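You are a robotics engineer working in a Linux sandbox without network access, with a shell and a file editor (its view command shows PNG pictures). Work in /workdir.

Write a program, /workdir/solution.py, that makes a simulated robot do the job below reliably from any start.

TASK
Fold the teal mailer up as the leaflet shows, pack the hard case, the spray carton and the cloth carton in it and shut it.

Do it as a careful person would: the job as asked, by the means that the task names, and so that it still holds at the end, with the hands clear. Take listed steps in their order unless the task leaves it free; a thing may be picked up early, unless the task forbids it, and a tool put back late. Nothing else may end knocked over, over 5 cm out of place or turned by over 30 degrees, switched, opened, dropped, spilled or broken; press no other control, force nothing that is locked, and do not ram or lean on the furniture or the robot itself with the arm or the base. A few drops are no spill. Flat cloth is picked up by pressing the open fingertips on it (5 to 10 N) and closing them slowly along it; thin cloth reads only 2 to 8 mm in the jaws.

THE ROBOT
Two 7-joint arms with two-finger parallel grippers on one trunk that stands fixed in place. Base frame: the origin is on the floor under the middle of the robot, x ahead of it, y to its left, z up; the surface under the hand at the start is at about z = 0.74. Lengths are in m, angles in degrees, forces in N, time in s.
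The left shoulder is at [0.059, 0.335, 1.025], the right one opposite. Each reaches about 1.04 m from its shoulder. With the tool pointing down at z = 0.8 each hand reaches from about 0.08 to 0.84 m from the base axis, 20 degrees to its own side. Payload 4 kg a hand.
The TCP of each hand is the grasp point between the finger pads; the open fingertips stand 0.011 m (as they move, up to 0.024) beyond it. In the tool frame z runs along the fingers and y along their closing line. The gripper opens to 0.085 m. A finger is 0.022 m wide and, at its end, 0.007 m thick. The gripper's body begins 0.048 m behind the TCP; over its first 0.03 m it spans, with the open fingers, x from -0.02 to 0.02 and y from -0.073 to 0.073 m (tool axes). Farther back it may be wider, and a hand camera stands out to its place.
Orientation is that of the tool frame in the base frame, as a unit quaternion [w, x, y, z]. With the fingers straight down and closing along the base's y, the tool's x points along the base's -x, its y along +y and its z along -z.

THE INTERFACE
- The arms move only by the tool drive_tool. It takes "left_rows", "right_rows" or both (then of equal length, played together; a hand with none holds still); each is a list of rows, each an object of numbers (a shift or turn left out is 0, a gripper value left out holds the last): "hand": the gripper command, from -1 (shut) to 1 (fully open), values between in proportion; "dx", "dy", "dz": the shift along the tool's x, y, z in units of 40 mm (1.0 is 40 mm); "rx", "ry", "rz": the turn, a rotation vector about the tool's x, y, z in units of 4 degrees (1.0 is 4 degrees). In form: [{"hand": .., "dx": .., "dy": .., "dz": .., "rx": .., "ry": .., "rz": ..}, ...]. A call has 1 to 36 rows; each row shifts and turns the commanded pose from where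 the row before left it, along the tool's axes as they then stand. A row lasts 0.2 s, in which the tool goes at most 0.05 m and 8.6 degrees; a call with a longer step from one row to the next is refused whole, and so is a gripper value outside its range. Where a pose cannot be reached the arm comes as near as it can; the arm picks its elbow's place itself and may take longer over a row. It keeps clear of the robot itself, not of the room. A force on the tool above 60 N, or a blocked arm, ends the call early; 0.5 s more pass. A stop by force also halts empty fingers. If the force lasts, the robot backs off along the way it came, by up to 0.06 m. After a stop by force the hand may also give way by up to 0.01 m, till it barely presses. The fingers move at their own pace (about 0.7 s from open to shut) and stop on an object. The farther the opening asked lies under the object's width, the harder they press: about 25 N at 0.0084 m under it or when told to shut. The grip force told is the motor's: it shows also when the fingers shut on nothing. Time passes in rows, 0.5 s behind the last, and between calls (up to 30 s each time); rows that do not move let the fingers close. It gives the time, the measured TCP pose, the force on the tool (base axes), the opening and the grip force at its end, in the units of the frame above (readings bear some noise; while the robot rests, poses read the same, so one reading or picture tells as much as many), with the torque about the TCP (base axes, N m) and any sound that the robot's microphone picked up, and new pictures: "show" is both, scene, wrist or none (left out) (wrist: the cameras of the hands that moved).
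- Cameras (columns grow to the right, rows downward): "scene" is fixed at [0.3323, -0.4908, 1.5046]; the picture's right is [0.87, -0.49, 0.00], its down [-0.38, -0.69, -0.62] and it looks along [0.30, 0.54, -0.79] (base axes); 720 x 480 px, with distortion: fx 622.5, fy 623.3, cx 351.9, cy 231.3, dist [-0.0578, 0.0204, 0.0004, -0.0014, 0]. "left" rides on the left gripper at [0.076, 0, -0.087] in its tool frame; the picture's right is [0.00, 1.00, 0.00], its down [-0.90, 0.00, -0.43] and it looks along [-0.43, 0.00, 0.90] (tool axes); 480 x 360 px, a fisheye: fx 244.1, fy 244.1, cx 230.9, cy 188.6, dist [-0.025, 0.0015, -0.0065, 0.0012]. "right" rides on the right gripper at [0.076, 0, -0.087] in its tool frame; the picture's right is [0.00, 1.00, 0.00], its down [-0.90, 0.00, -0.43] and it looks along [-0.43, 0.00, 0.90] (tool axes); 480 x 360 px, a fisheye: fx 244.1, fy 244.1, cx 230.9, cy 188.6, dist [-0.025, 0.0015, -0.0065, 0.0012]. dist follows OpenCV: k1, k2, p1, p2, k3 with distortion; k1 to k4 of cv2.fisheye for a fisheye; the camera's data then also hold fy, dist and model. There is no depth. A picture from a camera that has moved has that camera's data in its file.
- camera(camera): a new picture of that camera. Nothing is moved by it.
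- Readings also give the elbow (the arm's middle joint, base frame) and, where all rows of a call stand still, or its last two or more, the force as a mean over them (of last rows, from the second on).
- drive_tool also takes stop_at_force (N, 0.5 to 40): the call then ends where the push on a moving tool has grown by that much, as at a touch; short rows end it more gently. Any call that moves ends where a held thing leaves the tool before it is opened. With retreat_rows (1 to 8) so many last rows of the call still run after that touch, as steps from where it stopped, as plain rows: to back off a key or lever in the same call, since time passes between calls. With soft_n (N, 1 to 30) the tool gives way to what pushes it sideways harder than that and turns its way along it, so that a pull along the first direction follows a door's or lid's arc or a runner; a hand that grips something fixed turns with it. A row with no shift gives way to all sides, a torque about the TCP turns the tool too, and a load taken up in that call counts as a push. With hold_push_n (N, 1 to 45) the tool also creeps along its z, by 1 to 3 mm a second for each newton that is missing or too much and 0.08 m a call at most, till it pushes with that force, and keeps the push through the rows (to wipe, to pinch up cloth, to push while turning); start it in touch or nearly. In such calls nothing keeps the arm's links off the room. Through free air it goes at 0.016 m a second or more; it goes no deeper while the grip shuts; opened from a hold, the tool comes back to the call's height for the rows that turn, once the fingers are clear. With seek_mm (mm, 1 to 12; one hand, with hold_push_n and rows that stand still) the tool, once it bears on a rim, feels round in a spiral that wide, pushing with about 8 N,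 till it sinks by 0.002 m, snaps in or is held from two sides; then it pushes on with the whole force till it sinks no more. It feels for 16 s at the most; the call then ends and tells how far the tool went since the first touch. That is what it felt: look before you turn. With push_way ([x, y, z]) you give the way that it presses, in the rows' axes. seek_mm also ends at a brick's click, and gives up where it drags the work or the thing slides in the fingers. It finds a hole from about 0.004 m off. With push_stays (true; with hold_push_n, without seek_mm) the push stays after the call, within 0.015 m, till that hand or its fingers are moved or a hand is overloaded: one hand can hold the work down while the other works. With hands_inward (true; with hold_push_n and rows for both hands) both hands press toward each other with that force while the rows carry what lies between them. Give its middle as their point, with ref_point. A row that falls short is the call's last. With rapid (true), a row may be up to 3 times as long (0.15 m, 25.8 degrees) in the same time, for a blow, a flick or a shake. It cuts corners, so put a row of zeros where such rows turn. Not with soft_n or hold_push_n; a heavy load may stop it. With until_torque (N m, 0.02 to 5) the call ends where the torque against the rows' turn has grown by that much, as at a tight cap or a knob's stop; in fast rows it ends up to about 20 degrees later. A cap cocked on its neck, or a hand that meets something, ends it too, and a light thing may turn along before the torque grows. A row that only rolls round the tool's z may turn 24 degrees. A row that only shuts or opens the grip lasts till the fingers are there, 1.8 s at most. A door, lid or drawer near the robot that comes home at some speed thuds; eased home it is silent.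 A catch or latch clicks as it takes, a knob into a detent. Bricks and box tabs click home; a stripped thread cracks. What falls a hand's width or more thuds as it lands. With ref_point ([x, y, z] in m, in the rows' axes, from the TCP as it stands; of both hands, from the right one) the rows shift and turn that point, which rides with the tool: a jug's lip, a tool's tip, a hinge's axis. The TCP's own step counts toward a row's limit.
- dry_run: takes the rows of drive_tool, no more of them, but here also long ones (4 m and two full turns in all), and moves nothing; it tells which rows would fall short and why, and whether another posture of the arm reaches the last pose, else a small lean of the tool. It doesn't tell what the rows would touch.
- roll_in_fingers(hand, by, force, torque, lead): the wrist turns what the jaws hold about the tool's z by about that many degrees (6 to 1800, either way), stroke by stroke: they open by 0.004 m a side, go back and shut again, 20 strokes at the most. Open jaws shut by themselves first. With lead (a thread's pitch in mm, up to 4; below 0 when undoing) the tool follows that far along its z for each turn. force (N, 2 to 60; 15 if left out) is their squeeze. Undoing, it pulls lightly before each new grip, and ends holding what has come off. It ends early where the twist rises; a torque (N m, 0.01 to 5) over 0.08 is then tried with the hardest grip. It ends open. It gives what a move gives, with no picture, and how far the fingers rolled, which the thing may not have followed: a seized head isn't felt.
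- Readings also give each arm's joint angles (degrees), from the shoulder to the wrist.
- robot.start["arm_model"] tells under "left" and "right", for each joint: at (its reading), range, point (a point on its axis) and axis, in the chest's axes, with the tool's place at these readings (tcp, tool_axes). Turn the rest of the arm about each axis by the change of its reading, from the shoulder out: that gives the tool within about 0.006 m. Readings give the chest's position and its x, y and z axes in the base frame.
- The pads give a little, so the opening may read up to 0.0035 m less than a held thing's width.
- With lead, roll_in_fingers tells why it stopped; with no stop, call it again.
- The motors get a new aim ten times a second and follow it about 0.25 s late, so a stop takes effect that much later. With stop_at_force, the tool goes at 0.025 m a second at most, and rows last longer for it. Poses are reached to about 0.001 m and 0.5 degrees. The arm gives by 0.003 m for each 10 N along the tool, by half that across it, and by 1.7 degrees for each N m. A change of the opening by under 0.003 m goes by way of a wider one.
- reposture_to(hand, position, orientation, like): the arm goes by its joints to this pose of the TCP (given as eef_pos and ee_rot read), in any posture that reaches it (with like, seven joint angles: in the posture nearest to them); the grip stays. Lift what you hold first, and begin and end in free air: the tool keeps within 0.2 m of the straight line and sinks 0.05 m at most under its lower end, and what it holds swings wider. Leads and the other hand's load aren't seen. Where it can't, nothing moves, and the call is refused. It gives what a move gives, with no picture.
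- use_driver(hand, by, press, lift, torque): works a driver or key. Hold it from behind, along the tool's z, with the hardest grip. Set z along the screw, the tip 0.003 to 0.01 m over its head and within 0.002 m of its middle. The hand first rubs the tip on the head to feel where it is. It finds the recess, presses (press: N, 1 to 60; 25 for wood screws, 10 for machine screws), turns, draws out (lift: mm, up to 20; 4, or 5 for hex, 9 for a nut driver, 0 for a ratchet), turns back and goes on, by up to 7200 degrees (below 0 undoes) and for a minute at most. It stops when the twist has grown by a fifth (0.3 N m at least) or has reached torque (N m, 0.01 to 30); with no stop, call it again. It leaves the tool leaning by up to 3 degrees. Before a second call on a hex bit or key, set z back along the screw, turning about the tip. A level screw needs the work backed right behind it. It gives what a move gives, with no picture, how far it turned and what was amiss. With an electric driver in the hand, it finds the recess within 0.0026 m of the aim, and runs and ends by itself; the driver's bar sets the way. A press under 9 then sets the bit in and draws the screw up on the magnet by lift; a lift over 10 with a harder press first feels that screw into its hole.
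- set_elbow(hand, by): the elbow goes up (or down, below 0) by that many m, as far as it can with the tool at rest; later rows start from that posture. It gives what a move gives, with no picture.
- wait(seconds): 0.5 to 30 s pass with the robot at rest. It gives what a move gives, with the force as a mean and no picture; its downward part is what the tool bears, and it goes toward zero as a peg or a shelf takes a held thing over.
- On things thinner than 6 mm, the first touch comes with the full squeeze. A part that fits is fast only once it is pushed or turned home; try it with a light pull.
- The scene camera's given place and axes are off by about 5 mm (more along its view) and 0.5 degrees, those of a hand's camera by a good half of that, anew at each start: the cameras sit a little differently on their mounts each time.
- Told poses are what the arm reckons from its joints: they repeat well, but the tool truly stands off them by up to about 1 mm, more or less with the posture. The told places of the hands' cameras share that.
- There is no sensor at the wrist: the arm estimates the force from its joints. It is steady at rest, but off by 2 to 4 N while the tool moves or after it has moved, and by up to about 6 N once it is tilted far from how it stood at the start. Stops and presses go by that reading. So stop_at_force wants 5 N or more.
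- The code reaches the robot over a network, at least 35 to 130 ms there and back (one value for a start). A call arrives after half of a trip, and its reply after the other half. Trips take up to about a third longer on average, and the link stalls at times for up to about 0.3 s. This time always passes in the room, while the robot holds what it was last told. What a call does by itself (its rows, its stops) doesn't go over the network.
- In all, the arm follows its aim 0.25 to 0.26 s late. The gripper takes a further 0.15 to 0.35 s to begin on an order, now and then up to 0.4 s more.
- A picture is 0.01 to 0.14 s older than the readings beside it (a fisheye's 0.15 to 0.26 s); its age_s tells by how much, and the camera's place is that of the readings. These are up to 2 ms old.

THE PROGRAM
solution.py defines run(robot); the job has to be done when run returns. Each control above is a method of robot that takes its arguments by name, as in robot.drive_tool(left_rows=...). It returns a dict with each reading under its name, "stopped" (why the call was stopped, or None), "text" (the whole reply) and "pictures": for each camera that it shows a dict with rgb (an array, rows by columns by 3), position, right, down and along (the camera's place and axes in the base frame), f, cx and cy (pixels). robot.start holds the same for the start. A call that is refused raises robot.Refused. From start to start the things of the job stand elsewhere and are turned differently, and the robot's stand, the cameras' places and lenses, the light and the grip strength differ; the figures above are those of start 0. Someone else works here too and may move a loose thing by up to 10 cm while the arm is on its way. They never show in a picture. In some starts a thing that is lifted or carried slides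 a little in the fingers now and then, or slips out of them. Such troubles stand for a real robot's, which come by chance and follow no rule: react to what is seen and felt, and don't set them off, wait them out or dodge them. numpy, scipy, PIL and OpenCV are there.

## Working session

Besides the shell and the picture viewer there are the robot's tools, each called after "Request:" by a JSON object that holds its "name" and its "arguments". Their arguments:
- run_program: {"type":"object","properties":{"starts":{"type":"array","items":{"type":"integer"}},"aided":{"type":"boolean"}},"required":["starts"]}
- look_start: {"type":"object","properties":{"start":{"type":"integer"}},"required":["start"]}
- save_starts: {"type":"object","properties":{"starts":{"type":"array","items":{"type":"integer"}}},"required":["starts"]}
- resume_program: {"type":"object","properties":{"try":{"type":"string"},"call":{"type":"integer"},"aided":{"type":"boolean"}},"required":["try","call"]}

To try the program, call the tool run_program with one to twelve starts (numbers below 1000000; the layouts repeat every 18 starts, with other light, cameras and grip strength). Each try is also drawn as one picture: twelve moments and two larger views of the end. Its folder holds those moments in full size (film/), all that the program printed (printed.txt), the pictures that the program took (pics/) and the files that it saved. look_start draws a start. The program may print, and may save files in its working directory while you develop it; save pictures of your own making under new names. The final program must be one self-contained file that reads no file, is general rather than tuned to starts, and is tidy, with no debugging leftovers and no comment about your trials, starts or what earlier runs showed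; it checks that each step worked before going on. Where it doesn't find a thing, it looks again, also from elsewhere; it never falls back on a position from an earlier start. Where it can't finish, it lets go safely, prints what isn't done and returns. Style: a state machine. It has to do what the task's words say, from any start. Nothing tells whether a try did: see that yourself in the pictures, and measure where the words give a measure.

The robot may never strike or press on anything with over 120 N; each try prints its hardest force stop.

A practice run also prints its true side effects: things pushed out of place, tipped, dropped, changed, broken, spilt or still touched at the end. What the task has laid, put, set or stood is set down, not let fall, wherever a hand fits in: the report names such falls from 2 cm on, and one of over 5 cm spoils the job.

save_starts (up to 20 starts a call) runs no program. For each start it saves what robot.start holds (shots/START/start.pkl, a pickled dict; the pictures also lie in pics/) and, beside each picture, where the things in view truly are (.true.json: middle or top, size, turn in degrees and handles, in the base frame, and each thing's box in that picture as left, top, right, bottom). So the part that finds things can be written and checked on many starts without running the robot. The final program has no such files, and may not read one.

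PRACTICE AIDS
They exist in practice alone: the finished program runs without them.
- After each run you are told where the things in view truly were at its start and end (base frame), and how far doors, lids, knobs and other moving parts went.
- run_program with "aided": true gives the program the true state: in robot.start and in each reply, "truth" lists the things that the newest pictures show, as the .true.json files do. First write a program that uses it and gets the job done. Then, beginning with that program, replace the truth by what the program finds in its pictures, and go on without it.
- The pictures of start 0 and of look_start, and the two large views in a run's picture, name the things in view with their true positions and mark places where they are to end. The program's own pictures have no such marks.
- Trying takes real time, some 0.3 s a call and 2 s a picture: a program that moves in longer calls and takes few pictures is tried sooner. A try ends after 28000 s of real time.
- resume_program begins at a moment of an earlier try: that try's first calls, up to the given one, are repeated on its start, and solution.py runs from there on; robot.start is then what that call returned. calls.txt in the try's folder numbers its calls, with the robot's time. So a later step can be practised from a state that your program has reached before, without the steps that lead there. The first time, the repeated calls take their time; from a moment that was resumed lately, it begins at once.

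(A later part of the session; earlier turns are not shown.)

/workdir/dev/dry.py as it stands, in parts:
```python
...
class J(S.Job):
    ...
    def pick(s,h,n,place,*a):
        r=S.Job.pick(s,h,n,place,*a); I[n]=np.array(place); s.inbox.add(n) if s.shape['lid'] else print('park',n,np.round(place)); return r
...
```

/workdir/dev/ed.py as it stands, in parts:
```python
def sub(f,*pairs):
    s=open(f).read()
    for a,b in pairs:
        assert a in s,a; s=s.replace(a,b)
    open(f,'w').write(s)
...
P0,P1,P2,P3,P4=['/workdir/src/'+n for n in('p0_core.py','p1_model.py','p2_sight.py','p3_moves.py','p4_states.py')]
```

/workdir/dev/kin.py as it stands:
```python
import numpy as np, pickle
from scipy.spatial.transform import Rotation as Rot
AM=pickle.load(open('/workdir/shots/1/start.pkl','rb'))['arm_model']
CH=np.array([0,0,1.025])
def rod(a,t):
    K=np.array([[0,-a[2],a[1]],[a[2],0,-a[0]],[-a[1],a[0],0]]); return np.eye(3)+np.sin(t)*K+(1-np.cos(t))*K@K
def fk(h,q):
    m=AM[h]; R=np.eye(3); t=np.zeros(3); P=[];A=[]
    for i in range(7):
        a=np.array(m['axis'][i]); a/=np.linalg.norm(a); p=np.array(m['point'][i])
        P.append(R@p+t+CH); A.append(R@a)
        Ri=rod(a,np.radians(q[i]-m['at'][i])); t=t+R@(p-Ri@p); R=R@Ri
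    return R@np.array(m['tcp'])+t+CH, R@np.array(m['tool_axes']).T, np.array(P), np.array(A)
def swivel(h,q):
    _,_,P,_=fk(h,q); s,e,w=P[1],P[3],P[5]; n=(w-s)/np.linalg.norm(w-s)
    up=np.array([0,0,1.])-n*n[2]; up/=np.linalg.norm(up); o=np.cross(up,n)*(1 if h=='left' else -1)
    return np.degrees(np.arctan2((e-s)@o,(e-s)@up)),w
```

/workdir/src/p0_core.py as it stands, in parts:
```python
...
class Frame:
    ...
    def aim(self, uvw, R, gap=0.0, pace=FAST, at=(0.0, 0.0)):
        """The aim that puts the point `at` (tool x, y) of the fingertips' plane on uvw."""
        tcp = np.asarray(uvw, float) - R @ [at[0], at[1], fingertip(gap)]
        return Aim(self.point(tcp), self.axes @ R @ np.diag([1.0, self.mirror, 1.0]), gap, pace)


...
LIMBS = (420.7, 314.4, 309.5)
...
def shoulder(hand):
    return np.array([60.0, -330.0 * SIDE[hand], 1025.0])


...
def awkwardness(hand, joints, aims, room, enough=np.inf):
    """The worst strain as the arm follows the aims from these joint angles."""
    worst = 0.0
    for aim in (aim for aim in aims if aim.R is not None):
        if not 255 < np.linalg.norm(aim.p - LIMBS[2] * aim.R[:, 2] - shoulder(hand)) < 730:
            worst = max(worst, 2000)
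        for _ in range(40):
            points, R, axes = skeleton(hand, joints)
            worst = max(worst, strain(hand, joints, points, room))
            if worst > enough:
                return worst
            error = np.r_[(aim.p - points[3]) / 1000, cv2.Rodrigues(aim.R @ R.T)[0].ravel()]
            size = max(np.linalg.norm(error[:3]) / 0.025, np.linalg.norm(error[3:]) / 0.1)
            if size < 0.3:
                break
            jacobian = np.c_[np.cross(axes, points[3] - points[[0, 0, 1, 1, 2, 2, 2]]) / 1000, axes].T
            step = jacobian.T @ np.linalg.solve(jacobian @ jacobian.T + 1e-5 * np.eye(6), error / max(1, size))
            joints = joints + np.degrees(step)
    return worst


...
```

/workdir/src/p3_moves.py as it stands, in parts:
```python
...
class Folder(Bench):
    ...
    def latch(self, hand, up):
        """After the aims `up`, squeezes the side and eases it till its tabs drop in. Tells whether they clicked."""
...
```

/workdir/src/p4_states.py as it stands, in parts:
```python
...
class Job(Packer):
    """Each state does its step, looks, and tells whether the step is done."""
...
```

```bash
cd /workdir && cat src/p4_states.py; cat build.py dev/harness.py
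```

```text
# ---------------------------------------------------------------- the states

class Job(Packer):
    """Each state does its step, looks, and tells whether the step is done."""

    def survey(self, attempt):
        """Finds the table's edges and all the things, and how the cameras sit on the hands."""
        self.mounts = {hand: np.zeros(6) for hand in HANDS}
        views = self.overview((0, 40, -40)[attempt % 3])
        shape, quality = fit(views, find_blank(views), {"x": 20, "y": 20, "yaw": 5}, mounts=list(self.mounts.values()))
        self.shape.update(shape)
        self.edge = find_edge(views, np.arange(150, 550), np.arange(-400, 450, 5), 0)
        left_edge = find_edge(views, self.edge + np.arange(10, 450, 5), np.arange(400, 700), 1)
        self.middle, self.arms.wall = left_edge - 439, left_edge + 20
        print("survey q%.2f E%g M%g" % (quality, self.edge, self.middle))  #D
        if quality < 0.7 or not self.spot_items(views):
            return False
        self.map_room(views)
        return True

    def align(self, attempt):
        """Sets aside what lies in the way and slides the blank, a quarter turn at a time, to the table's edge."""
        if attempt:
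            views = self.overview()
            self.shape.update(fit(views, find_blank(views), {"x": 20, "y": 20, "yaw": 5})[0])
            self.spot_items(views)
        area = self.work_area()
        for name in sorted(ITEMS, key=lambda name: -abs(self.items[name][1] - self.middle)):
            if (footprint(name, self.items[name]) & area).any():
                hand = "left" if self.items[name][1] > self.middle else "right"
                self.put(hand, self.pick(hand, name, self.parking(hand, name, area)), 45)
                self.release_item(hand)
        route = self.route()
        turned = np.abs(route[:, 2] - route[0, 2])
        stroke = route[turned <= turned[-1] / np.ceil(turned[-1] / 95 + 1e-6) + 2]
        close_views = self.slide(stroke)
        if not close_views or len(stroke) < len(route):
            return False
        caged = dict(self.shape)
        self.look()
        if np.hypot(*(self.pose - route[-1])[:2]) > 5 or abs(self.pose[2] + 90) > 1.2:
            return False
        # The fingers have set the blank more truly than the cameras see it, so it serves to true them.
        self.shape, _ = fit(close_views + self.views, caged, {"x": 0.3, "y": 0.3, "yaw": 0.5}, (7, 4, 3),
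                            list(self.mounts.values()))
        self.compare(self.shape, _, {}, [])  #D
        self.edge = find_edge(self.views, self.edge + np.arange(-25, 25), self.middle + np.arange(-400, 400, 5), 0)
        print("E%g" % self.edge)  #D
        return True

    def lift_back(self, attempt):
        if attempt and self.shape["back wall"] < 10 and not self.align(attempt):
            return False
        self.raise_back()
        self.look(sought={"back wall": (0, 100)})
        return self.shape["back wall"] > 30

    def lift_front(self, attempt):
        """Raises the front wall and takes the mailer by it away from the table's edge."""
        if self.shape["front wall"] < 25:
            self.raise_front()
            self.holder, self.shape["front wall"] = "right", 90.0
        else:
            self.grip_front("right")
        self.look()
        self.carry(min(485, self.edge + 185), self.middle - 85)
        self.release_front(53)
        self.look({"front wall": 12})
        return self.shape["front wall"] > 25

    def stand_back(self, attempt):
        self.set_back()
        self.look({"front wall": 12, "lid": 4, "left lid wing": 5, "right lid wing": 5}, {"back wall": (30, 120)})
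        return self.shape["back wall"] > 78

    def hold(self, hand, x, y):
        """Has that hand hold the mailer by its front wall at this place."""
        if self.holder != hand or np.hypot(*(self.pose[:2] - (x, y))) > 12:
            if self.holder != hand:
                self.grip_front(hand)
            self.carry(x, y)
            self.look()

    def ears(self, attempt, hand):
        self.hold(OTHER[hand], 505, self.middle - 55 + 30 * SIDE[hand])
        sweeps = {hand + " back ear": (1, -70, 163), hand + " front ear": (-1, -20, 159)}
        for name, (end, first, last) in sweeps.items():
            if self.shape[name] < 70:
                self.fold_flap(hand, end, 100, 28, 32, first, last)
                self.shape[name] = 90.0
        self.look(sought=dict.fromkeys(sweeps, (-40, 100)))
        return all(self.shape[name] > 70 for name in sweeps)

    def side(self, attempt, hand):
        outer, top, inner = (hand + name for name in (" outer wall", " wall top", " inner wall"))
        self.hold(OTHER[hand], 505, self.middle - 65 + 40 * SIDE[hand])
        if self.shape[outer] < 20:
            self.raise_side(hand)
            self.look(sought={outer: (0, 70)})
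            if self.shape[outer] < 20:
                return False
        rolled = self.shape[top] + self.shape[inner] > 40
        self.square_back(hand, 91 if rolled else 89.5)
        self.look()  #D
        clicked = self.latch(hand, self.cradle_side(hand) if rolled else self.roll_side(hand))
        self.shape.update({outer: 90.0, top: 82.0, inner: 97.0} if clicked else {outer: 50.0, top: 50.0, inner: 50.0})
        self.look(sought={outer: (20, 95)} if clicked else {outer: (20, 95), inner: (-50, 135)})
        return self.shape[outer] > 80 and self.shape[top] + self.shape[inner] > 150

    def wing(self, attempt, hand):
        name = hand + " lid wing"
        self.hold(OTHER[hand], *((505, self.middle - 105) if hand == "left" else
                                 (max(455, self.edge + 75), min(0, self.middle - 55))))
        self.fold_flap(hand, 1, 92.2, 122, 36, -30, 167 + 3 * attempt)
        self.shape[name] = 93.0
        self.look(sought={name: (0, 110)})
        return self.shape[name] > 85

    def tuck(self, attempt):
        self.hold("left", *self.pose[:2])
        self.crease_lid()
        self.release_front(90)
        self.shape.update({"lid": -29.0, "tuck flap": 63.0})
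        self.look(sought={"lid": (-50, 30), "tuck flap": (0, 90)})
        return self.shape["lid"] < -12 and self.shape["tuck flap"] > 35

    def pack(self, attempt, name):
        u, v, w = ITEMS[name].place
        in_box = self.packed(name) is not None
        if not in_box and not self.spot_items(self.views, [name]):
            if not self.spot_items(self.overview((0, 40, -40)[attempt % 3]), [name]):
                return False
        hand = "left" if self.items[name][1] > self.pose[1] else "right"
        frame = self.frame(hand)
        aim = self.pick(hand, name, (*self.frame().point((u, v, 0))[:2], self.pose[2]), in_box)
        start = frame.local(self.arms.aim[hand].p)
        via = [] if in_box else [frame.point((max(220, start[0]), start[1], 0)), frame.point((220, v, 0))]
        if self.put(hand, offset(aim, w * EZ), 85, *via[int(start[0] > 220):]) > 8:
            raise Setback("the %s does not go down into the box" % name)
        self.release_item(hand)
        self.look()
        found = self.packed(name)
        self.tell(name, found)  #D
        return found is not None and (name != CASE or abs(found[0]) < 5)

    def make_room(self, attempt):
        self.steady("right")
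        self.push_back("left")
        self.unsteady("right")
        self.look()
        found = self.packed(CASE)
        self.tell(CASE, found)  #D
        return found is not None and found[1] > 24

    def shut(self, attempt):
        self.steady("left")
        self.close_lid()
        self.square_front()
        self.arms.go("right", *self.lift_off("right", 100))
        self.shape.update({"lid": 90.0, "tuck flap": 90.0, "back wall": 90.0, "front wall": 90.0})
        self.arms.wait(5)
        self.look(sought={"lid": (-40, 95)})
        return self.shape["lid"] > 80


# Each state's step and how often it may be tried, in their order.
STATES = {"finding the things": (Job.survey, 4),
          "laying the blank straight": (Job.align, 8),
          "creasing the back wall": (Job.lift_back, 3),
          "raising the front wall": (Job.lift_front, 4),
          "standing the back wall up": (Job.stand_back, 3),
          "folding the left ears in": (partial(Job.ears, hand="left"), 4),
          "folding the right ears in": (partial(Job.ears, hand="right"), 4),
          "locking the right side": (partial(Job.side, hand="right"), 6),
          "locking the left side": (partial(Job.side, hand="left"), 6),
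          "folding the lid's left wing": (partial(Job.wing, hand="left"), 4),
          "folding the lid's right wing": (partial(Job.wing, hand="right"), 4),
          "folding the tuck flap": (Job.tuck, 3),
          "packing the hard case": (partial(Job.pack, name=CASE), 6),
          "making room for the cartons": (Job.make_room, 3),
          "packing the spray carton": (partial(Job.pack, name=SPRAY), 6),
          "packing the cloth carton": (partial(Job.pack, name=CLOTH), 6),
          "shutting the lid": (Job.shut, 4)}


def let_go(job):
    """Sets down what is carried, where it was picked up, and takes both hands up and clear."""
    arms = job.arms
    if arms.carrying:
        hand, origin = arms.carrying
        try:
            arms.go(hand, Aim(gap=origin.gap), PAUSE)
            if arms.measured(hand).gap > origin.gap + 3:
                job.put(hand, origin, 85)
                job.release_item(hand)
        finally:
            arms.carrying = None
    job.holder = None
    arms.move({hand: [Aim(gap=min(85.0, arms.measured(hand).gap + 15)), *job.lift_off(hand, 30), raised(arms.aim[hand])._replace(gap=None)]
               for hand in HANDS})


def run(robot):
    job, states, attempts, upset = Job(robot), list(STATES), Counter(), False
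    job, states = dev(robot, states)  #D
    while states:
        step, limit = STATES[states[0]]
        attempts[states[0]] += 1
        try:
            if upset or attempts[states[0]] > limit:
                let_go(job)
            if attempts[states[0]] > limit:
                break
            if upset and job.shape["back wall"] > 10:
                job.look(sought={"back wall": (0, 120), "front wall": (0, 95)}, lost=True)
            upset = False
            print("== t%.0f" % job.arms.reply["t"], states[0])  #D
            if step(job, attempts[states[0]] - 1):
                states.pop(0)
        except (Setback, robot.Refused) as trouble:
            print("Trouble while %s: %s" % (states[0], trouble))
            job.note("trouble", "scene")  #D
            upset = True
            if attempts[states[0]] > limit + 1:
                break
    print("Not done: " + "; ".join(states) if states else "The mailer is folded, packed and shut.")
"""build.py [final] [help] [first=N] [last=N] [resume=runs/X/lookNN.pkz] [x=code] -> solution.py"""
import sys,glob,pickle,zlib
src=''.join(open(f).read() for f in sorted(glob.glob('/workdir/src/p*.py')))
o=dict((a.split('=',1)+[1])[:2] for a in sys.argv[1:])
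if 'final' in o:
    src=''.join(l for l in src.splitlines(True) if not l.rstrip().endswith('#D')).replace("cost, posture = self.plan(hand, aim, *later)","_, posture = self.plan(hand, aim, *later)")
else:
    R=None
    if 'resume' in o:
        d=pickle.loads(zlib.decompress(open(o['resume'],'rb').read())); T=d['truth']; sh={k:float(v) for k,v in d['prior'].items()}
        sh.update({n:t['now'] for n,t in T.items() if 'now' in t and n in sh})
        R=(*map(float,d['room']),d['holder'],{h:m.tolist() for h,m in d['mounts'].items()},sh,{n:(1000*t['centre'][0],1000*t['centre'][1],t['yaw']) for n,t in T.items() if n.endswith(('case','carton'))})
    src+=open('/workdir/dev/harness.py').read()+'HELP=%r;FIRST=%d;LAST=%d;RESUME=%r;EXTRA=%r\n'%('help' in o,int(o.get('first',0)),int(o.get('last',99)),R,[o['x']] if 'x' in o else [])
open(o.get('out','/workdir/solution.py'),'w').write(src)


import pickle, zlib
SHORT = lambda n: ''.join(w[0] for w in n.split()).upper()
class Dev(Job):
    truth = {}; last = {}; fresh = {}; n = 0; ns = 0
    def take(s, r):
        T = {t['name'].replace('teal mailer ', ''): t for t in r.get('truth') or []}
        s.truth.update(T); s.fresh.update(T)
    def tshape(s, T):
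        o = {n: t['now'] for n, t in T.items() if 'now' in t and n in PANELS}; m = T.get('teal mailer')
        if m: o.update(x=1000 * m['centre'][0], y=1000 * m['centre'][1], yaw=s.shape.get('yaw', -90) + wrap(m['yaw'] - s.shape.get('yaw', -90), 180), tilt=m['tilt'])
        return o
    def news(s, t):
        o = ['%s%.0f' % (SHORT(n) if n in PANELS else n, v) for n, v in t.items() if abs(s.last.get(n, 0) - v) >= 1.5 and not s.last.update({n: v})]
        snd = [l[:40] for l in s.arms.heard.split('\n') if 'heard' in l]; o += snd[s.ns:]; s.ns = len(snd)
        return ' '.join(o)
    def snap(s, aims):
        v = Job.snap(s, aims); s.fresh = {}; s.take(s.arms.reply); s.raw = s.arms.reply; return v
    def dump(s, **k):
        s.n += 1; open('look%02d.pkz' % s.n, 'wb').write(zlib.compress(pickle.dumps(dict(reply=dict(s.raw), prior=s.shape, mounts=s.mounts, truth=s.truth, fresh=list(s.fresh), room=(s.edge, s.middle), holder=s.holder, **k))))
    def compare(s, shape, q, doubts, ranges):
        t = s.tshape(s.fresh); s.dump(doubts=doubts, ranges=ranges)
        if not t:
            print('look%d t%.0f q%.2f' % (s.n, s.arms.reply['t'], q), s.news(shape)); return shape, q
        e = {n: shape[n] - v for n, v in t.items() if n in shape}
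        print('look%d t%.0f q%.2f' % (s.n, s.arms.reply['t'], q), s.news(t), '| err', ' '.join('%s%+.*f' % (SHORT(n) if n in PANELS else n, n in POSE, v) for n, v in e.items() if abs(v) > (3.5 if n in PANELS and n != 'back wall' else 1.2)))
        bad = {n: t[n] for n, v in e.items() if abs(v) > (10 if n in PANELS else 4)} if HELP else {}
        return {**shape, **bad}, 1.0 if HELP else q
    def tell(s, name, *more):
        t = s.fresh.get(name); p = s.items[name]; s.dump(item=name)
        print(' ', name, 's%.2f' % find_item.score, *[m if m is None else m.round(1) for m in more or [p]], *(['err', np.round([*(p[:2] - 1000 * np.array(t['centre'][:2])), wrap(p[2] - t['yaw'], 180)], 1), 'tilt%d' % t['tilt'] * (t['tilt'] > 2)] if t else []))
    def note(s, tag, *cams):
        a = s.arms; A = turn(EZ, -90); o = ''; s.fresh = {}
        for h in HANDS:
            e = (a.measured(h).p - a.aim[h].p) @ A
            if h == s.holder and np.linalg.norm(e[:2]) < 3 and 3 < e[2] < 9: continue
            if np.linalg.norm(e) > 2.5 or abs(a.measured(h).gap - a.aim[h].gap) > 1: o += ' %s e%s g%.1f' % (h[0].upper(), e.round(0).astype(int).tolist(), a.measured(h).gap)
        for c in cams[:2 if 'truth' in a.robot.start else 0]: s.take(a.robot.camera(camera=c))
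        o = (o + ' ' + s.news(s.tshape(s.fresh))).replace(', ', ',')
        if o.strip(): print('  ' + tag + o)
def dev(robot, states):
    j = getattr(robot, 'job', Dev)(robot)
    if RESUME:
        j.edge, j.middle, j.holder, j.mounts, j.shape, j.items = RESUME; j.mounts = {h: np.array(m) for h, m in j.mounts.items()}; j.arms.wall = j.middle + 459
        j.room = np.minimum(np.linalg.norm(GRID[..., :2] - (j.edge + 278, j.middle - 385), axis=-1) - 50, np.linalg.norm(GRID[..., :2] - (j.edge + 223, j.middle - 530), axis=-1) - 80)
        if j.holder: a = j.arms; a.aim[j.holder] = a.aim[j.holder]._replace(p=a.aim[j.holder].p - 5 * EZ, gap=0.0)
    for code in EXTRA: exec(code, globals(), {'j': j})
    return j, states[FIRST:LAST]
```

```bash
cd /workdir && cat dev/dry.py dev/fake.py dev/ed.py
```

```text
"""dry.py starts... : offline kinematic check of the whole state machine (build first)"""
import sys,json,io,contextlib,re; sys.path[:0]=['/workdir','/workdir/dev']
import solution as S, fake, numpy as np
ROOMS={0:(300,0),1:(250,0),2:(300,0),3:(350,50),4:(300,0),5:(400,0),6:(400,0),7:(300,0),8:(300,0),9:(350,100),10:(250,0),11:(350,50),12:(400,0),13:(300,0),14:(350,50),15:(400,0),16:(300,0),17:(350,50)}
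LID=[162,0,4,39,143,-19,16,-22,175,-69,0,27,4,29,12,-2,-127,162]
class J(S.Job):
    def note(s,*a): pass
    tell=note
    def compare(s,a,b,*c): return a,b
    def snap(s,aims): s.arms.move({h:[a,S.PAUSE] for h,a in aims.items()}); return [0]
    def map_room(s,v): G=S.GRID; s.room=S.distance_to((np.hypot(G[...,0]-E-278,G[...,1]-Y+345)<53)|(G[...,0]>E+150)&(G[...,1]<Y-418)|(G[...,1]>Y+455)|(G[...,0]>E+420)&(G[...,1]<Y-270))
    def raise_back(s): S.Job.raise_back(s); s.shape['back wall']=42
    def set_back(s): S.Job.set_back(s); s.shape['back wall']=88
    def raise_side(s,h): S.Job.raise_side(s,h); s.shape[h+' outer wall']=42
    def pick(s,h,n,place,*a):
        r=S.Job.pick(s,h,n,place,*a); I[n]=np.array(place); s.inbox.add(n) if s.shape['lid'] else print('park',n,np.round(place)); return r
    def packed(s,n): return np.array([0,30,0] if n==S.CASE else [*S.ITEMS[n].place[:2],0]) if n in s.inbox else None
S.fit=lambda v,sh,*a,**k:(dict(sh),1.); S.search=lambda v,sh,r:sh
S.find_edge=lambda v,x,y,ax:(E,Y+479)[ax]; S.find_item=lambda v,n,*a,**k:I[n]
S.find_blank=lambda v:{k:JJ.shape.get(k,p) for k,p in zip(S.POSE,P)}
def mk(r):
    global JJ; JJ=J(r); JJ.inbox=set(); return JJ
for st in map(int,[a for a in sys.argv[1:] if a.isdigit()]):
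    T={t['name']:t for c in('scene','left','right') for t in json.load(open(f'/workdir/shots/{st}/pics/000_{c}.true.json'))['things']}
    E,Y=ROOMS[st]
    if 'worn wheel' in T: c=T['worn wheel']['centre']; E,Y=round(1000*c[0]-278),round(1000*c[1]+345)
    I={n:np.array([1000*T[n]['centre'][0],1000*T[n]['centre'][1],T[n]['yaw']]) if n in T else np.array([E+200,Y+(380 if n==S.CASE else -200),20]) for n in S.ITEMS}
    P=[*(1000*np.array(T['teal mailer']['centre'][:2])),S.wrap(LID[st]-90)]
    r=fake.Fake(st,500+Y,quiet='v' not in sys.argv); r.room=(E,Y); r.job=mk; b=io.StringIO()
    with contextlib.redirect_stdout(b): S.run(r)
    if 'v' in sys.argv: print(b.getvalue()); continue
    W={}
    for l in b.getvalue().split('\n'):
        m=re.match(r'\s*\d+ t\s*[\d.]+ (\w+).*(\{.*\})',l)
        if m:
            for k,v in eval(m.group(2)).items():
                if v<(3 if 'j' in k else 12) and not (k=='wall' and m.group(1).startswith('snap') and int(l.split()[0])<4): W[m.group(1)+':'+k]=min(v,W.get(m.group(1)+':'+k,99))
        elif l.startswith(('Trouble','Not')) or l.startswith('repose') and int(l.split()[2])>300 or l.startswith('park') and 'p' in sys.argv: W[l[:70]]=''
    print(st,E,Y,'t%.0f'%r.t,' '.join('%s %s;'%kv for kv in W.items()))
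"""offline kinematic stand-in for the robot: pinv joints + clearances"""
import sys,pickle,numpy as np,traceback
sys.path.insert(0,'/workdir/dev')
from kin import fk,swivel,Rot
from scipy.spatial import cKDTree
LIM=np.array([[-175,175],[-126,126],[-175,175],[2,145],[-175,175],[-117,117],[-175,175]])
def box(x0,x1,y0,y1,h0,h1,s=7):
    g=[np.linspace(a,b,max(2,int(abs(b-a)/s)+1)) for a,b in((x0,x1),(y0,y1),(h0,h1))]
    P=np.stack(np.meshgrid(*g,indexing='ij'),-1); m=np.ones(P.shape[:3],bool); m[1:-1,1:-1,1:-1]=False
    return P[m]
_c={}
def handpts(gap):
    gap=round(gap/5)*5
    if gap not in _c:
        h0=24-(np.sqrt(57.15**2-(gap/2-5.5)**2)-32.9); P=[]
        for s in(1,-1):
            P.append(box(-11,11,s*gap/2,s*(gap/2+7),h0,h0+37)); P.append(box(-11,11,s*gap/2,s*(gap/2+13),h0+6,h0+37))
            for t in np.linspace(0,1,8):
                y=(1-t)*min(73,31+gap/2)+t*62; h=(1-t)*(44+h0)+t*87
                P.append(box(-14-5*t,14+5*t,s*(gap/2*(1-t)),s*y,h-3,h+3))
        P.append(box(-19,19,-62,62,87,105)); P.append(box(60,100,-20,20,105,140)); P.append(box(-54,-32,-20,20,105,145)); P.append(box(38,90,-45,45,150,205))
        a=np.linspace(0,6.28,28)
        for h in np.arange(105,340,10): r=38 if h<160 else 45; P.append(np.c_[r*np.cos(a),r*np.sin(a),0*a+h])
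        P=np.vstack(P); P[:,2]=24-P[:,2]; _c[gap]=P
    return _c[gap]
class Fake:
    class Refused(Exception): pass
    def __init__(s,start,wall=500,quiet=False):
        d=pickle.load(open(f'/workdir/shots/{start}/start.pkl','rb')); s.d=d; s.wall=wall; s.quiet=quiet
        s.q={h:np.array(d[h+'_joint angles'],float) for h in('left','right')}; s.g={h:85. for h in s.q}; s.t=0
        s.c={h:fk(h,s.q[h])[:2] for h in s.q}; s.start={**d,**s.rep()}; s.worst={}; s.cloud=None; s.n=0
    def rep(s):
        r={'t':round(s.t,1),'stopped':None,'text':''}
        for h in s.q:
            p,R=s.c[h]; x=Rot.from_matrix(R).as_quat()
            r.update({h+'_eef_pos':list(p),h+'_ee_rot':[x[3],*x[:3]],h+'_ft_force':[0,0,0],h+'_gripper_width':(s.g[h]+8 if round(s.g[h],2) in(43,19,57) else max(3,s.g[h]))/1000,h+'_joint angles':list(s.q[h]),h+'_elbow':list(fk(h,s.q[h])[2][3])})
        return r
    def solve(s,h):
        for i in range(3):
            p,R,P,A=fk(h,s.q[h]); J=np.vstack([np.cross(A,p-P).T,A.T]); e=np.r_[s.c[h][0]-p,Rot.from_matrix(s.c[h][1]@R.T).as_rotvec()]
            s.q[h]=s.q[h]+np.degrees(J.T@np.linalg.solve(J@J.T+1e-6*np.eye(6),e))*(0.5 if i==0 else 1)
    def check(s,m):
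        pts={};arm={}
        def low(k,v): m[k]=min(m.get(k,1e9),v)
        for h in s.q:
            p,R,P,A=fk(h,s.q[h]); pts[h]=p*1000+handpts(s.g[h])@R.T; P=P*1000
            t=np.linspace(0,1,12)[:,None]; arm[h]=np.vstack([P[1]+t*(P[3]-P[1]),P[3]+t*(P[5]-P[3]),P[5]+t*(p*1000-130*R[:,2]-P[5])])
            mg=np.minimum(s.q[h]-LIM[:,0],LIM[:,1]-s.q[h]); low(h[0]+'j%d'%(mg.argmin()+1),mg.min())
            low(h[0]+'mast',np.hypot(arm[h][:,0]+80,arm[h][:,1]).min()-80)
        low('wall',min(s.wall-arm['left'][:,1].max()-65,s.wall-pts['left'][:,1].max()))
        if hasattr(s,'room'):
            E,Y=s.room; st=np.array([[E+223,Y-490,z] for z in (780,810,845)])
            low('stack',cKDTree(st).query(arm['right'])[0].min()-50-50); low('table',min(pts[h][pts[h][:,0]>E][:,2].min(initial=999) for h in pts)-740+40)
            low('leaf',min((E+475+0.25*(pts[h][:,2]-740)-pts[h][:,0]).min() for h in pts))
        low('hh',min(99,cKDTree(pts['left']).query(pts['right'],distance_upper_bound=40)[0].min()))
        low('aa',cKDTree(arm['left']).query(arm['right'])[0].min()-95)
    def tell(s,m,what):
        s.n+=1
        st=[f for f in traceback.extract_stack() if f.name not in('move','go','repose','tell','drive_tool','reposture_to','travel')][-1]
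        bad={k:round(v) for k,v in m.items() if v<(10 if 'j' in k else 25)}
        if bad or not s.quiet: print('%3d t%5.1f %-16s L%-4d %-4s'%(s.n,s.t,st.name,st.lineno,what),' '.join('%s sw%3d w%4d%4d%5d'%(h[0],swivel(h,s.q[h])[0],*s.q[h][4:]) for h in s.q),bad or '')
    def drive_tool(s,left_rows=None,right_rows=None,**kw):
        rows={h:r for h,r in(('left',left_rows),('right',right_rows)) if r}; m={}; n=max(map(len,rows.values())); assert n<=36
        for i in range(n):
            for h,r in rows.items():
                r=r[i]; p,R=s.c[h]; d=np.array([r.get(k,0) for k in('dx','dy','dz')])*.04; w=np.array([r.get(k,0) for k in('rx','ry','rz')])*4
                assert np.linalg.norm(d)<=.0501 and np.linalg.norm(w)<=8.6
                s.c[h]=(p+R@d,R@Rot.from_rotvec(np.radians(w)).as_matrix()); s.solve(h)
                if 'hand' in r: s.g[h]=(r['hand']+1)*42.5
            s.check(m)
        s.t+=n*.2+.6; s.tell(m,''.join(h[0] for h in rows)); return s.rep()
    def reposture_to(s,hand,position,orientation,like):
        q0=s.q[hand]; m={}
        for t in np.linspace(0,1,15): s.q[hand]=q0+t*(np.array(like)-q0); s.check(m)
        s.c[hand]=(np.array(position),Rot.from_quat([*orientation[1:],orientation[0]]).as_matrix()); s.solve(hand); s.t+=5; s.tell(m,'rp'+hand[0]); return s.rep()
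    def wait(s,seconds): s.t+=seconds; return s.rep()
    def camera(s,camera): return {**s.rep(),'pictures':{camera:s.d['pictures'][camera]}}
def sub(f,*pairs):
    s=open(f).read()
    for a,b in pairs:
        assert a in s,a; s=s.replace(a,b)
    open(f,'w').write(s)
def cut(f,a,b,new):
    s=open(f).read(); i=s.index(a); j=s.index(b,i) if b else len(s); open(f,'w').write(s[:i]+new+s[j:])
P0,P1,P2,P3,P4=['/workdir/src/'+n for n in('p0_core.py','p1_model.py','p2_sight.py','p3_moves.py','p4_states.py')]
```

```bash
cd /workdir && sed -n 270,315p src/p3_moves.py
```

```text
        beside = offset(start, right.axes @ [0, -12, 0], BRISK)
        path = [right.aim((52, -135, 70), attitude(180, 15, -90), 30.0), offset(beside, 35 * EZ, BRISK),
                beside, start, *map(under, span(0, 53, 6)), under(53, 25.5)]
        upright = [self.front_grip("right", angle, 0.0) for angle in span(53, 90, 8)]
        hold = self.press("left", 55, 0, 25, toward=40)
        arms.move({"left": hold, "right": [right.aim((200, 0, 170), attitude(180, 15))]})
        arms.repose("right", right.aim((90, -125, 150), attitude(180)), *path, *upright)
        arms.go("right", *path[:3], PAUSE, *path[3:])
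        arms.go("right", self.front_grip("right", 53, 0.0, 3), PAUSE, PAUSE)
        self.note("pinched", "right")  #D
        arms.go("left", hold[1]._replace(pace=SLOW), hold[0], left.aim((150, 60, 190), attitude(0)))
        self.check_grip("right")
        arms.go("right", *upright)

    def check_grip(self, hand):
        if not 1.5 < self.arms.measured(hand).gap < 7:
            raise Setback("the %s hand has no hold of the card" % hand)

    def grip_front(self, hand):
        """Pinches the front wall and holds it upright; the other hand lets go of it."""
        arms, frame, other = self.arms, self.frame(hand), self.holder
        angle = 90 if other else min(self.shape["front wall"], 90)
        grasp = self.front_grip(hand, angle, 0.0, CREEP)
        loose = self.front_grip(hand, min(angle, 81), np.interp(angle, [60, 85], [55, 35]))
        before = offset(loose, frame.axes @ [45, -10, 60] if other else -50 * loose.R[:, 2])
        upright = [self.front_grip(hand, step, 0.0) for step in span(angle, 90, 8)]
        arms.repose(hand, frame.aim((120, -95, 150), attitude(90 + 90 * SIDE[hand], 10), loose.gap), before, grasp, *upright)
        arms.go(hand, before, loose, PAUSE, grasp, *[PAUSE] * 4)
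        self.check_grip(hand)
        if other:
            arms.go(other, arms.shifted(other, 6 * EZ), Aim(gap=35.0), *self.lift_off(other, 70),
                    arms.shifted(other, frame.axes @ [-110, 0, 70], 0.0))
        arms.go(hand, *upright, PAUSE)
        self.holder, self.shape["front wall"] = hand, 90.0

    def release_front(self, angle):
        """Eases the front wall out to where it will rest, and lets go of it."""
        hand, self.holder, self.shape["front wall"] = self.holder, None, angle
        loose = self.front_grip(hand, angle, 40.0)
        self.arms.go(hand, *[self.front_grip(hand, step, 0.0) for step in span(90, angle, 8)], Aim(gap=40.0),
                     offset(loose, -50 * loose.R[:, 2], BRISK),
                     self.frame(hand).aim((190, -70, 170), attitude(90 + 90 * SIDE[hand], 15)))

    def carry(self, x, y):
        """Takes the held mailer to another place and pins it to the table there."""
        arms, hand = self.arms, self.holder
```

```bash
cd /workdir && python3 - <<'E'
import sys; sys.path.insert(0,'dev')
from ed import *
sub('dev/dry.py',("    def pick(s,h,n","    def latch(s,h,up): S.Job.latch(s,h,up); return True\n    def pick(s,h,n"))
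sub(P0,("""        if not 255 < np.linalg.norm(aim.p - LIMBS[2] * aim.R[:, 2] - shoulder(hand)) < 730:
            worst = max(worst, 2000)
""","""        reach = np.linalg.norm(aim.p - LIMBS[2] * aim.R[:, 2] - shoulder(hand))
        worst = max(worst, 20 * (255 - reach), 40 * (reach - 722))
"""))
E
python3 build.py help && time python3 dev/dry.py 6 1 2 9 16 3
```

```text
6 400 0 t701 raise_back:hh 9;
1 250 0 t712 release_front:rj4 0; grip_front:rj4 1;
2 300 0 t719 raise_front:rj1 -9;
9 350 100 t735 raise_back:hh 4; pick:wall -5; snap:wall -5;
16 300 0 t794 snap_from:aa -16; snap_from:rj4 -70; raise_front:aa 9; pick:wall -5; snap:wall -5;
3 350 50 t728 raise_back:lj7 2; snap:wall 7; latch:lj4 2;
real	0m41.099s
user	0m41.092s
sys	0m0.080s
```

```bash
cd /workdir && python3 dev/dry.py 16 v | head -60
```

```text
== t0 finding the things
  1 t  0.8 snap_from        L645  l    l sw 28 w  23  81  147 r sw 11 w   9  79  140 {'wall': 16}
  2 t  5.8 snap_from        L645  rpl  l sw-38 w -28  91  110 r sw 11 w   9  79  140 {'wall': 16}
  3 t  6.6 snap_from        L645  l    l sw-38 w -28  91  110 r sw 11 w   9  79  140 
  4 t  9.6 snap             L10   lr   l sw-38 w -28  91  110 r sw  2 w   1  85   70 
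  5 t 10.4 snap_from        L645  l    l sw-38 w -28  91  110 r sw  2 w   1  85   70 
  6 t 15.4 snap_from        L645  rpl  l sw  0 w   4  64  -16 r sw  2 w   1  85   70 
  7 t 16.2 snap_from        L645  l    l sw  0 w   4  64  -16 r sw  2 w   1  85   70 
  8 t 19.2 snap             L10   lr   l sw  0 w   4  64  -16 r sw -1 w   6  66  -31 
survey q1.00 E300 M40
== t19 laying the blank straight
  9 t 20.0 pick             L1083 l    l sw  0 w   4  64  -16 r sw -1 w   6  66  -31 
 10 t 25.0 pick             L1083 rpl  l sw-14 w -11  69   13 r sw -1 w   6  66  -31 
 11 t 26.2 pick             L1083 l    l sw-19 w -21  52   23 r sw -1 w   6  66  -31 
 12 t 27.2 snap             L10   l    l sw-19 w -21  52   23 r sw -1 w   6  66  -31 
 13 t 28.6 pick             L1095 l    l sw-23 w -35  42   33 r sw -1 w   6  66  -31 
 14 t 30.4 pick             L1096 l    l sw-22 w -39  37   36 r sw -1 w   6  66  -31 
 15 t 31.4 pick             L1098 l    l sw-22 w -39  37   36 r sw -1 w   6  66  -31 
park hard case [570. 395.  90.]
 16 t 35.0 put              L1108 l    l sw -9 w -13  49  108 r sw -1 w   6  66  -31 
 17 t 37.4 put              L1110 l    l sw -9 w -14  43  109 r sw -1 w   6  66  -31 
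 18 t 39.2 release_item     L1115 l    l sw -9 w -11  55  107 r sw -1 w   6  66  -31 
 19 t 41.6 pick             L1083 r    l sw -9 w -11  55  107 r sw  0 w   0  46   57 
 20 t 42.6 snap             L10   r    l sw -9 w -11  55  107 r sw  0 w   0  46   57 
 21 t 44.0 pick             L1095 r    l sw -9 w -11  55  107 r sw  0 w  -1  27   51 
 22 t 45.8 pick             L1096 r    l sw -9 w -11  55  107 r sw  0 w  -1  22   51 
 23 t 46.8 pick             L1098 r    l sw -9 w -11  55  107 r sw  0 w  -1  22   51 
park spray carton [ 385. -345.   90.]
 24 t 49.2 put              L1108 r    l sw -9 w -11  55  107 r sw  2 w   4  28   88 
 25 t 51.6 put              L1110 r    l sw -9 w -11  55  107 r sw  2 w   5  19   87 
 26 t 53.4 release_item     L1115 r    l sw -9 w -11  55  107 r sw  2 w   3  38   89 
 27 t 55.2 pick             L1083 r    l sw -9 w -11  55  107 r sw  1 w -11  37   49 
 28 t 56.2 snap             L10   r    l sw -9 w -11  55  107 r sw  1 w -11  37   49 
 29 t 57.6 pick             L1095 r    l sw -9 w -11  55  107 r sw  2 w -13  22   48 
 30 t 59.4 pick             L1096 r    l sw -9 w -11  55  107 r sw  3 w -13  17   49 
 31 t 60.4 pick             L1098 r    l sw -9 w -11  55  107 r sw  3 w -13  17   49 
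park cloth carton [ 440. -320.    0.]
 32 t 62.8 put              L1108 r    l sw -9 w -11  55  107 r sw 12 w   0  33   96 
 33 t 65.2 put              L1110 r    l sw -9 w -11  55  107 r sw 13 w   0  25   96 
 34 t 67.0 release_item     L1115 r    l sw -9 w -11  55  107 r sw 11 w  -2  40   96 
 35 t 68.4 slide            L789  l    l sw -9 w  -8  77  104 r sw 11 w  -2  40   96 
 36 t 73.4 slide            L789  rpl  l sw  8 w   7  67   28 r sw 11 w  -2  40   96 
 37 t 74.8 slide            L789  l    l sw 13 w  18  40   17 r sw 11 w  -2  40   96 
 38 t 77.0 slide            L789  r    l sw 13 w  18  40   17 r sw 21 w  20  71  101 
 39 t 78.0 snap             L10   lr   l sw 13 w  18  40   17 r sw 21 w  20  71  101 
hover q1.00 [0. 0. 0.]
 40 t 85.8 slide            L795  lr   l sw  3 w   8  15  -40 r sw 27 w  29  64  129 
 41 t 91.4 slide            L795  lr   l sw -2 w  -3  44  -77 r sw 36 w  32  92  164 
 42 t 92.4 snap             L10   lr   l sw -2 w  -3  44  -77 r sw 36 w  32  92  164 
== t92 laying the blank straight
 43 t 93.6 snap_from        L645  r    l sw -2 w  -3  44  -77 r sw-151 w  42 144  195 {'rj7': 8, 'aa': -16, 'rj4': -70}
 44 t 98.6 snap_from        L645  rpr  l sw -2 w  -3  44  -77 r sw  0 w   0  85   71 {'rj4': -70, 'aa': -16, 'rj6': 6}
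 45 t 99.4 snap_from        L645  r    l sw -2 w  -3  44  -77 r sw  0 w   0  85   71 
 46 t103.0 snap             L10   lr   l sw -2 w  -2  84   86 r sw  0 w   0  85   71 
 47 t106.0 snap             L10   lr   l sw -1 w   3  63  -15 r sw -1 w   6  66  -30 
 48 t108.2 slide            L789  l    l sw  0 w  -2  52   51 r sw -1 w   6  66  -30 
 49 t110.4 slide            L789  r    l sw  0 w  -2  52   51 r sw -4 w  -8  38  -96 
 50 t111.4 snap             L10   lr   l sw  0 w  -2  52   51 r sw -4 w  -8  38  -96 
hover q1.00 [0. 0. 0.]
 51 t119.2 slide            L795  lr   l sw -7 w -21  22   13 r sw  4 w   7  30  -46 
```

```bash
cd /workdir && python3 dev/dry.py 2 v | grep -B8 -A6 "raise_front" | head -40; python3 dev/dry.py 9 v | grep -B3 -A3 "'wall': -" 
```

```text
 37 t 82.0 raise_back       L823  l    l sw 11 w  13  12 -138 r sw 32 w -52  50   64 
 38 t 88.8 raise_back       L825  r    l sw 11 w  13  12 -138 r sw 28 w -47  49   76 
 39 t 90.2 raise_back       L827  l    l sw 13 w   8  27 -135 r sw 28 w -47  49   76 
 40 t 91.4 snap_from        L645  r    l sw 13 w   8  27 -135 r sw 24 w -47  57   64 
 41 t 96.4 snap_from        L645  rpr  l sw 13 w   8  27 -135 r sw-25 w   2  43  -40 
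 42 t 97.2 snap_from        L645  r    l sw 13 w   8  27 -135 r sw-25 w   2  43  -40 
 43 t100.4 snap             L10   lr   l sw-13 w  11  43  -42 r sw-25 w   2  43  -40 
== t100 raising the front wall
 44 t105.2 raise_front      L874  lr   l sw 18 w -10  33 -100 r sw  2 w -15  47   88 {'rj1': -9}
repose right 215 True raise_front
 45 t106.2 raise_front      L875  r    l sw 18 w -10  33 -100 r sw  0 w -15  62   85 {'rj1': -3}
 46 t111.2 raise_front      L875  rpr  l sw 18 w -10  33 -100 r sw 64 w  44  88  -18 {'rj1': -2}
 47 t112.4 raise_front      L875  r    l sw 18 w -10  33 -100 r sw 63 w  53  77  -25 
 48 t117.2 raise_front      L876  r    l sw 18 w -10  33 -100 r sw 43 w  91  78  -73 
 49 t119.2 raise_front      L877  r    l sw 18 w -10  33 -100 r sw 43 w  92  79  -76 
 50 t121.4 raise_front      L879  l    l sw  6 w   5  59 -116 r sw 43 w  92  79  -76 
 51 t123.0 raise_front      L881  r    l sw  6 w   5  59 -116 r sw 57 w  79  43  -25 
 52 t126.2 snap             L10   l    l sw-10 w  14  43  -45 r sw 57 w  79  43  -25 
 53 t128.4 carry            L919  r    l sw-10 w  14  43  -45 r sw 65 w  68  52    7 
 54 t129.8 carry            L921  r    l sw-10 w  14  43  -45 r sw 64 w  71  50    5 
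 55 t133.0 release_front    L908  r    l sw-10 w  14  43  -45 r sw 70 w  49  70   28 {'rj4': 5}
 56 t134.0 snap_from        L645  r    l sw-10 w  14  43  -45 r sw 71 w  41  79   31 
 57 t139.0 snap_from        L645  rpr  l sw-10 w  14  43  -45 r sw-18 w  -2  38  -16 
196 t591.0 snap             L10   lr   l sw  0 w  25  45  -59 r sw-25 w  -1  41  -30 
== t591 packing the hard case
197 t591.8 pick             L1083 l    l sw  0 w  25  45  -59 r sw-25 w  -1  41  -30 
198 t596.8 pick             L1083 rpl  l sw-22 w -20  82 -163 r sw-25 w  -1  41  -30 {'wall': -1}
199 t598.0 pick             L1083 l    l sw-22 w -23  67 -160 r sw-25 w  -1  41  -30 {'wall': -5}
200 t599.0 snap             L10   l    l sw-22 w -23  67 -160 r sw-25 w  -1  41  -30 {'wall': -5}
201 t600.4 pick             L1095 l    l sw-20 w -28  48 -154 r sw-25 w  -1  41  -30 {'wall': 3}
202 t602.2 pick             L1096 l    l sw-20 w -30  45 -153 r sw-25 w  -1  41  -30 {'wall': 11}
203 t603.2 pick             L1098 l    l sw-20 w -30  45 -153 r sw-25 w  -1  41  -30 {'wall': 17}
```

```bash
cd /workdir && python3 - <<'E'
import sys; sys.path.insert(0,'dev')
from ed import *
sub('dev/fake.py',("""for h in s.q),bad or '')""","""for h in s.q),bad or '',*([(s.c[h][0]*1000).round().astype(int) for h in s.q]+[s.q[h][:4].round().astype(int) for h in s.q] if 'q' in sys.argv else []))"""))
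E
python3 dev/dry.py 16 v q | sed -n 46,54p;  python3 dev/dry.py 2 v q | grep -E "^ (39|4[0-7]) "
```

```text
hover q1.00 [0. 0. 0.]
 40 t 85.8 slide            L795  lr   l sw  3 w   8  15  -40 r sw 27 w  29  64  129  [308 142 764] [620 -18 764] [ 34  33  -4 132] [ 17  65 -30  58]
 41 t 91.4 slide            L795  lr   l sw -2 w  -3  44  -77 r sw 36 w  32  92  164  [250  49 894] [632  66 894] [ 64  16  10 119] [ 29  68 -36  24]
 42 t 92.4 snap             L10   lr   l sw -2 w  -3  44  -77 r sw 36 w  32  92  164  [250  49 894] [632  66 894] [ 64  16  10 119] [ 29  68 -36  24]
== t92 laying the blank straight
 43 t 93.6 snap_from        L645  r    l sw -2 w  -3  44  -77 r sw-151 w  42 144  195 {'rj7': 8, 'aa': -16, 'rj4': -70} [250  49 894] [ 632   66 1010] [ 64  16  10 119] [ 53  91 -27 -68]
 44 t 98.6 snap_from        L645  rpr  l sw -2 w  -3  44  -77 r sw  0 w   0  85   71 {'rj4': -70, 'aa': -16, 'rj6': 6} [250  49 894] [ 500 -180 1084] [ 64  16  10 119] [19 21  0 73]
 45 t 99.4 snap_from        L645  r    l sw -2 w  -3  44  -77 r sw  0 w   0  85   71  [250  49 894] [ 500 -180 1084] [ 64  16  10 119] [19 21  0 73]
 46 t103.0 snap             L10   lr   l sw -2 w  -2  84   86 r sw  0 w   0  85   71  [ 500  280 1084] [ 500 -180 1084] [12 18  8 78] [19 21  0 73]
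 39 t 90.2 raise_back       L827  l    l sw 13 w   8  27 -135 r sw 28 w -47  49   76  [349  73 835] [563 -61 908] [ 16  29 -26 121] [155 -55 144  96]
 40 t 91.4 snap_from        L645  r    l sw 13 w   8  27 -135 r sw 24 w -47  57   64  [349  73 835] [ 563  -61 1010] [ 16  29 -26 121] [155 -44 143  92]
 41 t 96.4 snap_from        L645  rpr  l sw 13 w   8  27 -135 r sw-25 w   2  43  -40  [349  73 835] [ 314 -130 1012] [ 16  29 -26 121] [163  18 125 126]
 42 t 97.2 snap_from        L645  r    l sw 13 w   8  27 -135 r sw-25 w   2  43  -40  [349  73 835] [ 314 -130 1012] [ 16  29 -26 121] [163  18 125 126]
 43 t100.4 snap             L10   lr   l sw-13 w  11  43  -42 r sw-25 w   2  43  -40  [ 314  210 1012] [ 314 -130 1012] [ 11 -17 -24 131] [163  18 125 126]
 44 t105.2 raise_front      L874  lr   l sw 18 w -10  33 -100 r sw  2 w -15  47   88 {'rj1': -9} [384  92 754] [ 377 -166  933] [  3  49 -24 109] [178 -12 165 119]
 45 t106.2 raise_front      L875  r    l sw 18 w -10  33 -100 r sw  0 w -15  62   85 {'rj1': -3} [384  92 754] [ 377 -166 1010] [  3  49 -24 109] [177  -6 165 110]
 46 t111.2 raise_front      L875  rpr  l sw 18 w -10  33 -100 r sw 64 w  44  88  -18 {'rj1': -2} [384  92 754] [ 252  -50 1010] [  3  49 -24 109] [   0   46 -103  105]
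 47 t112.4 raise_front      L875  r    l sw 18 w -10  33 -100 r sw 63 w  53  77  -25  [384  92 754] [252 -50 914] [  3  49 -24 109] [  3  52 -94 116]
```

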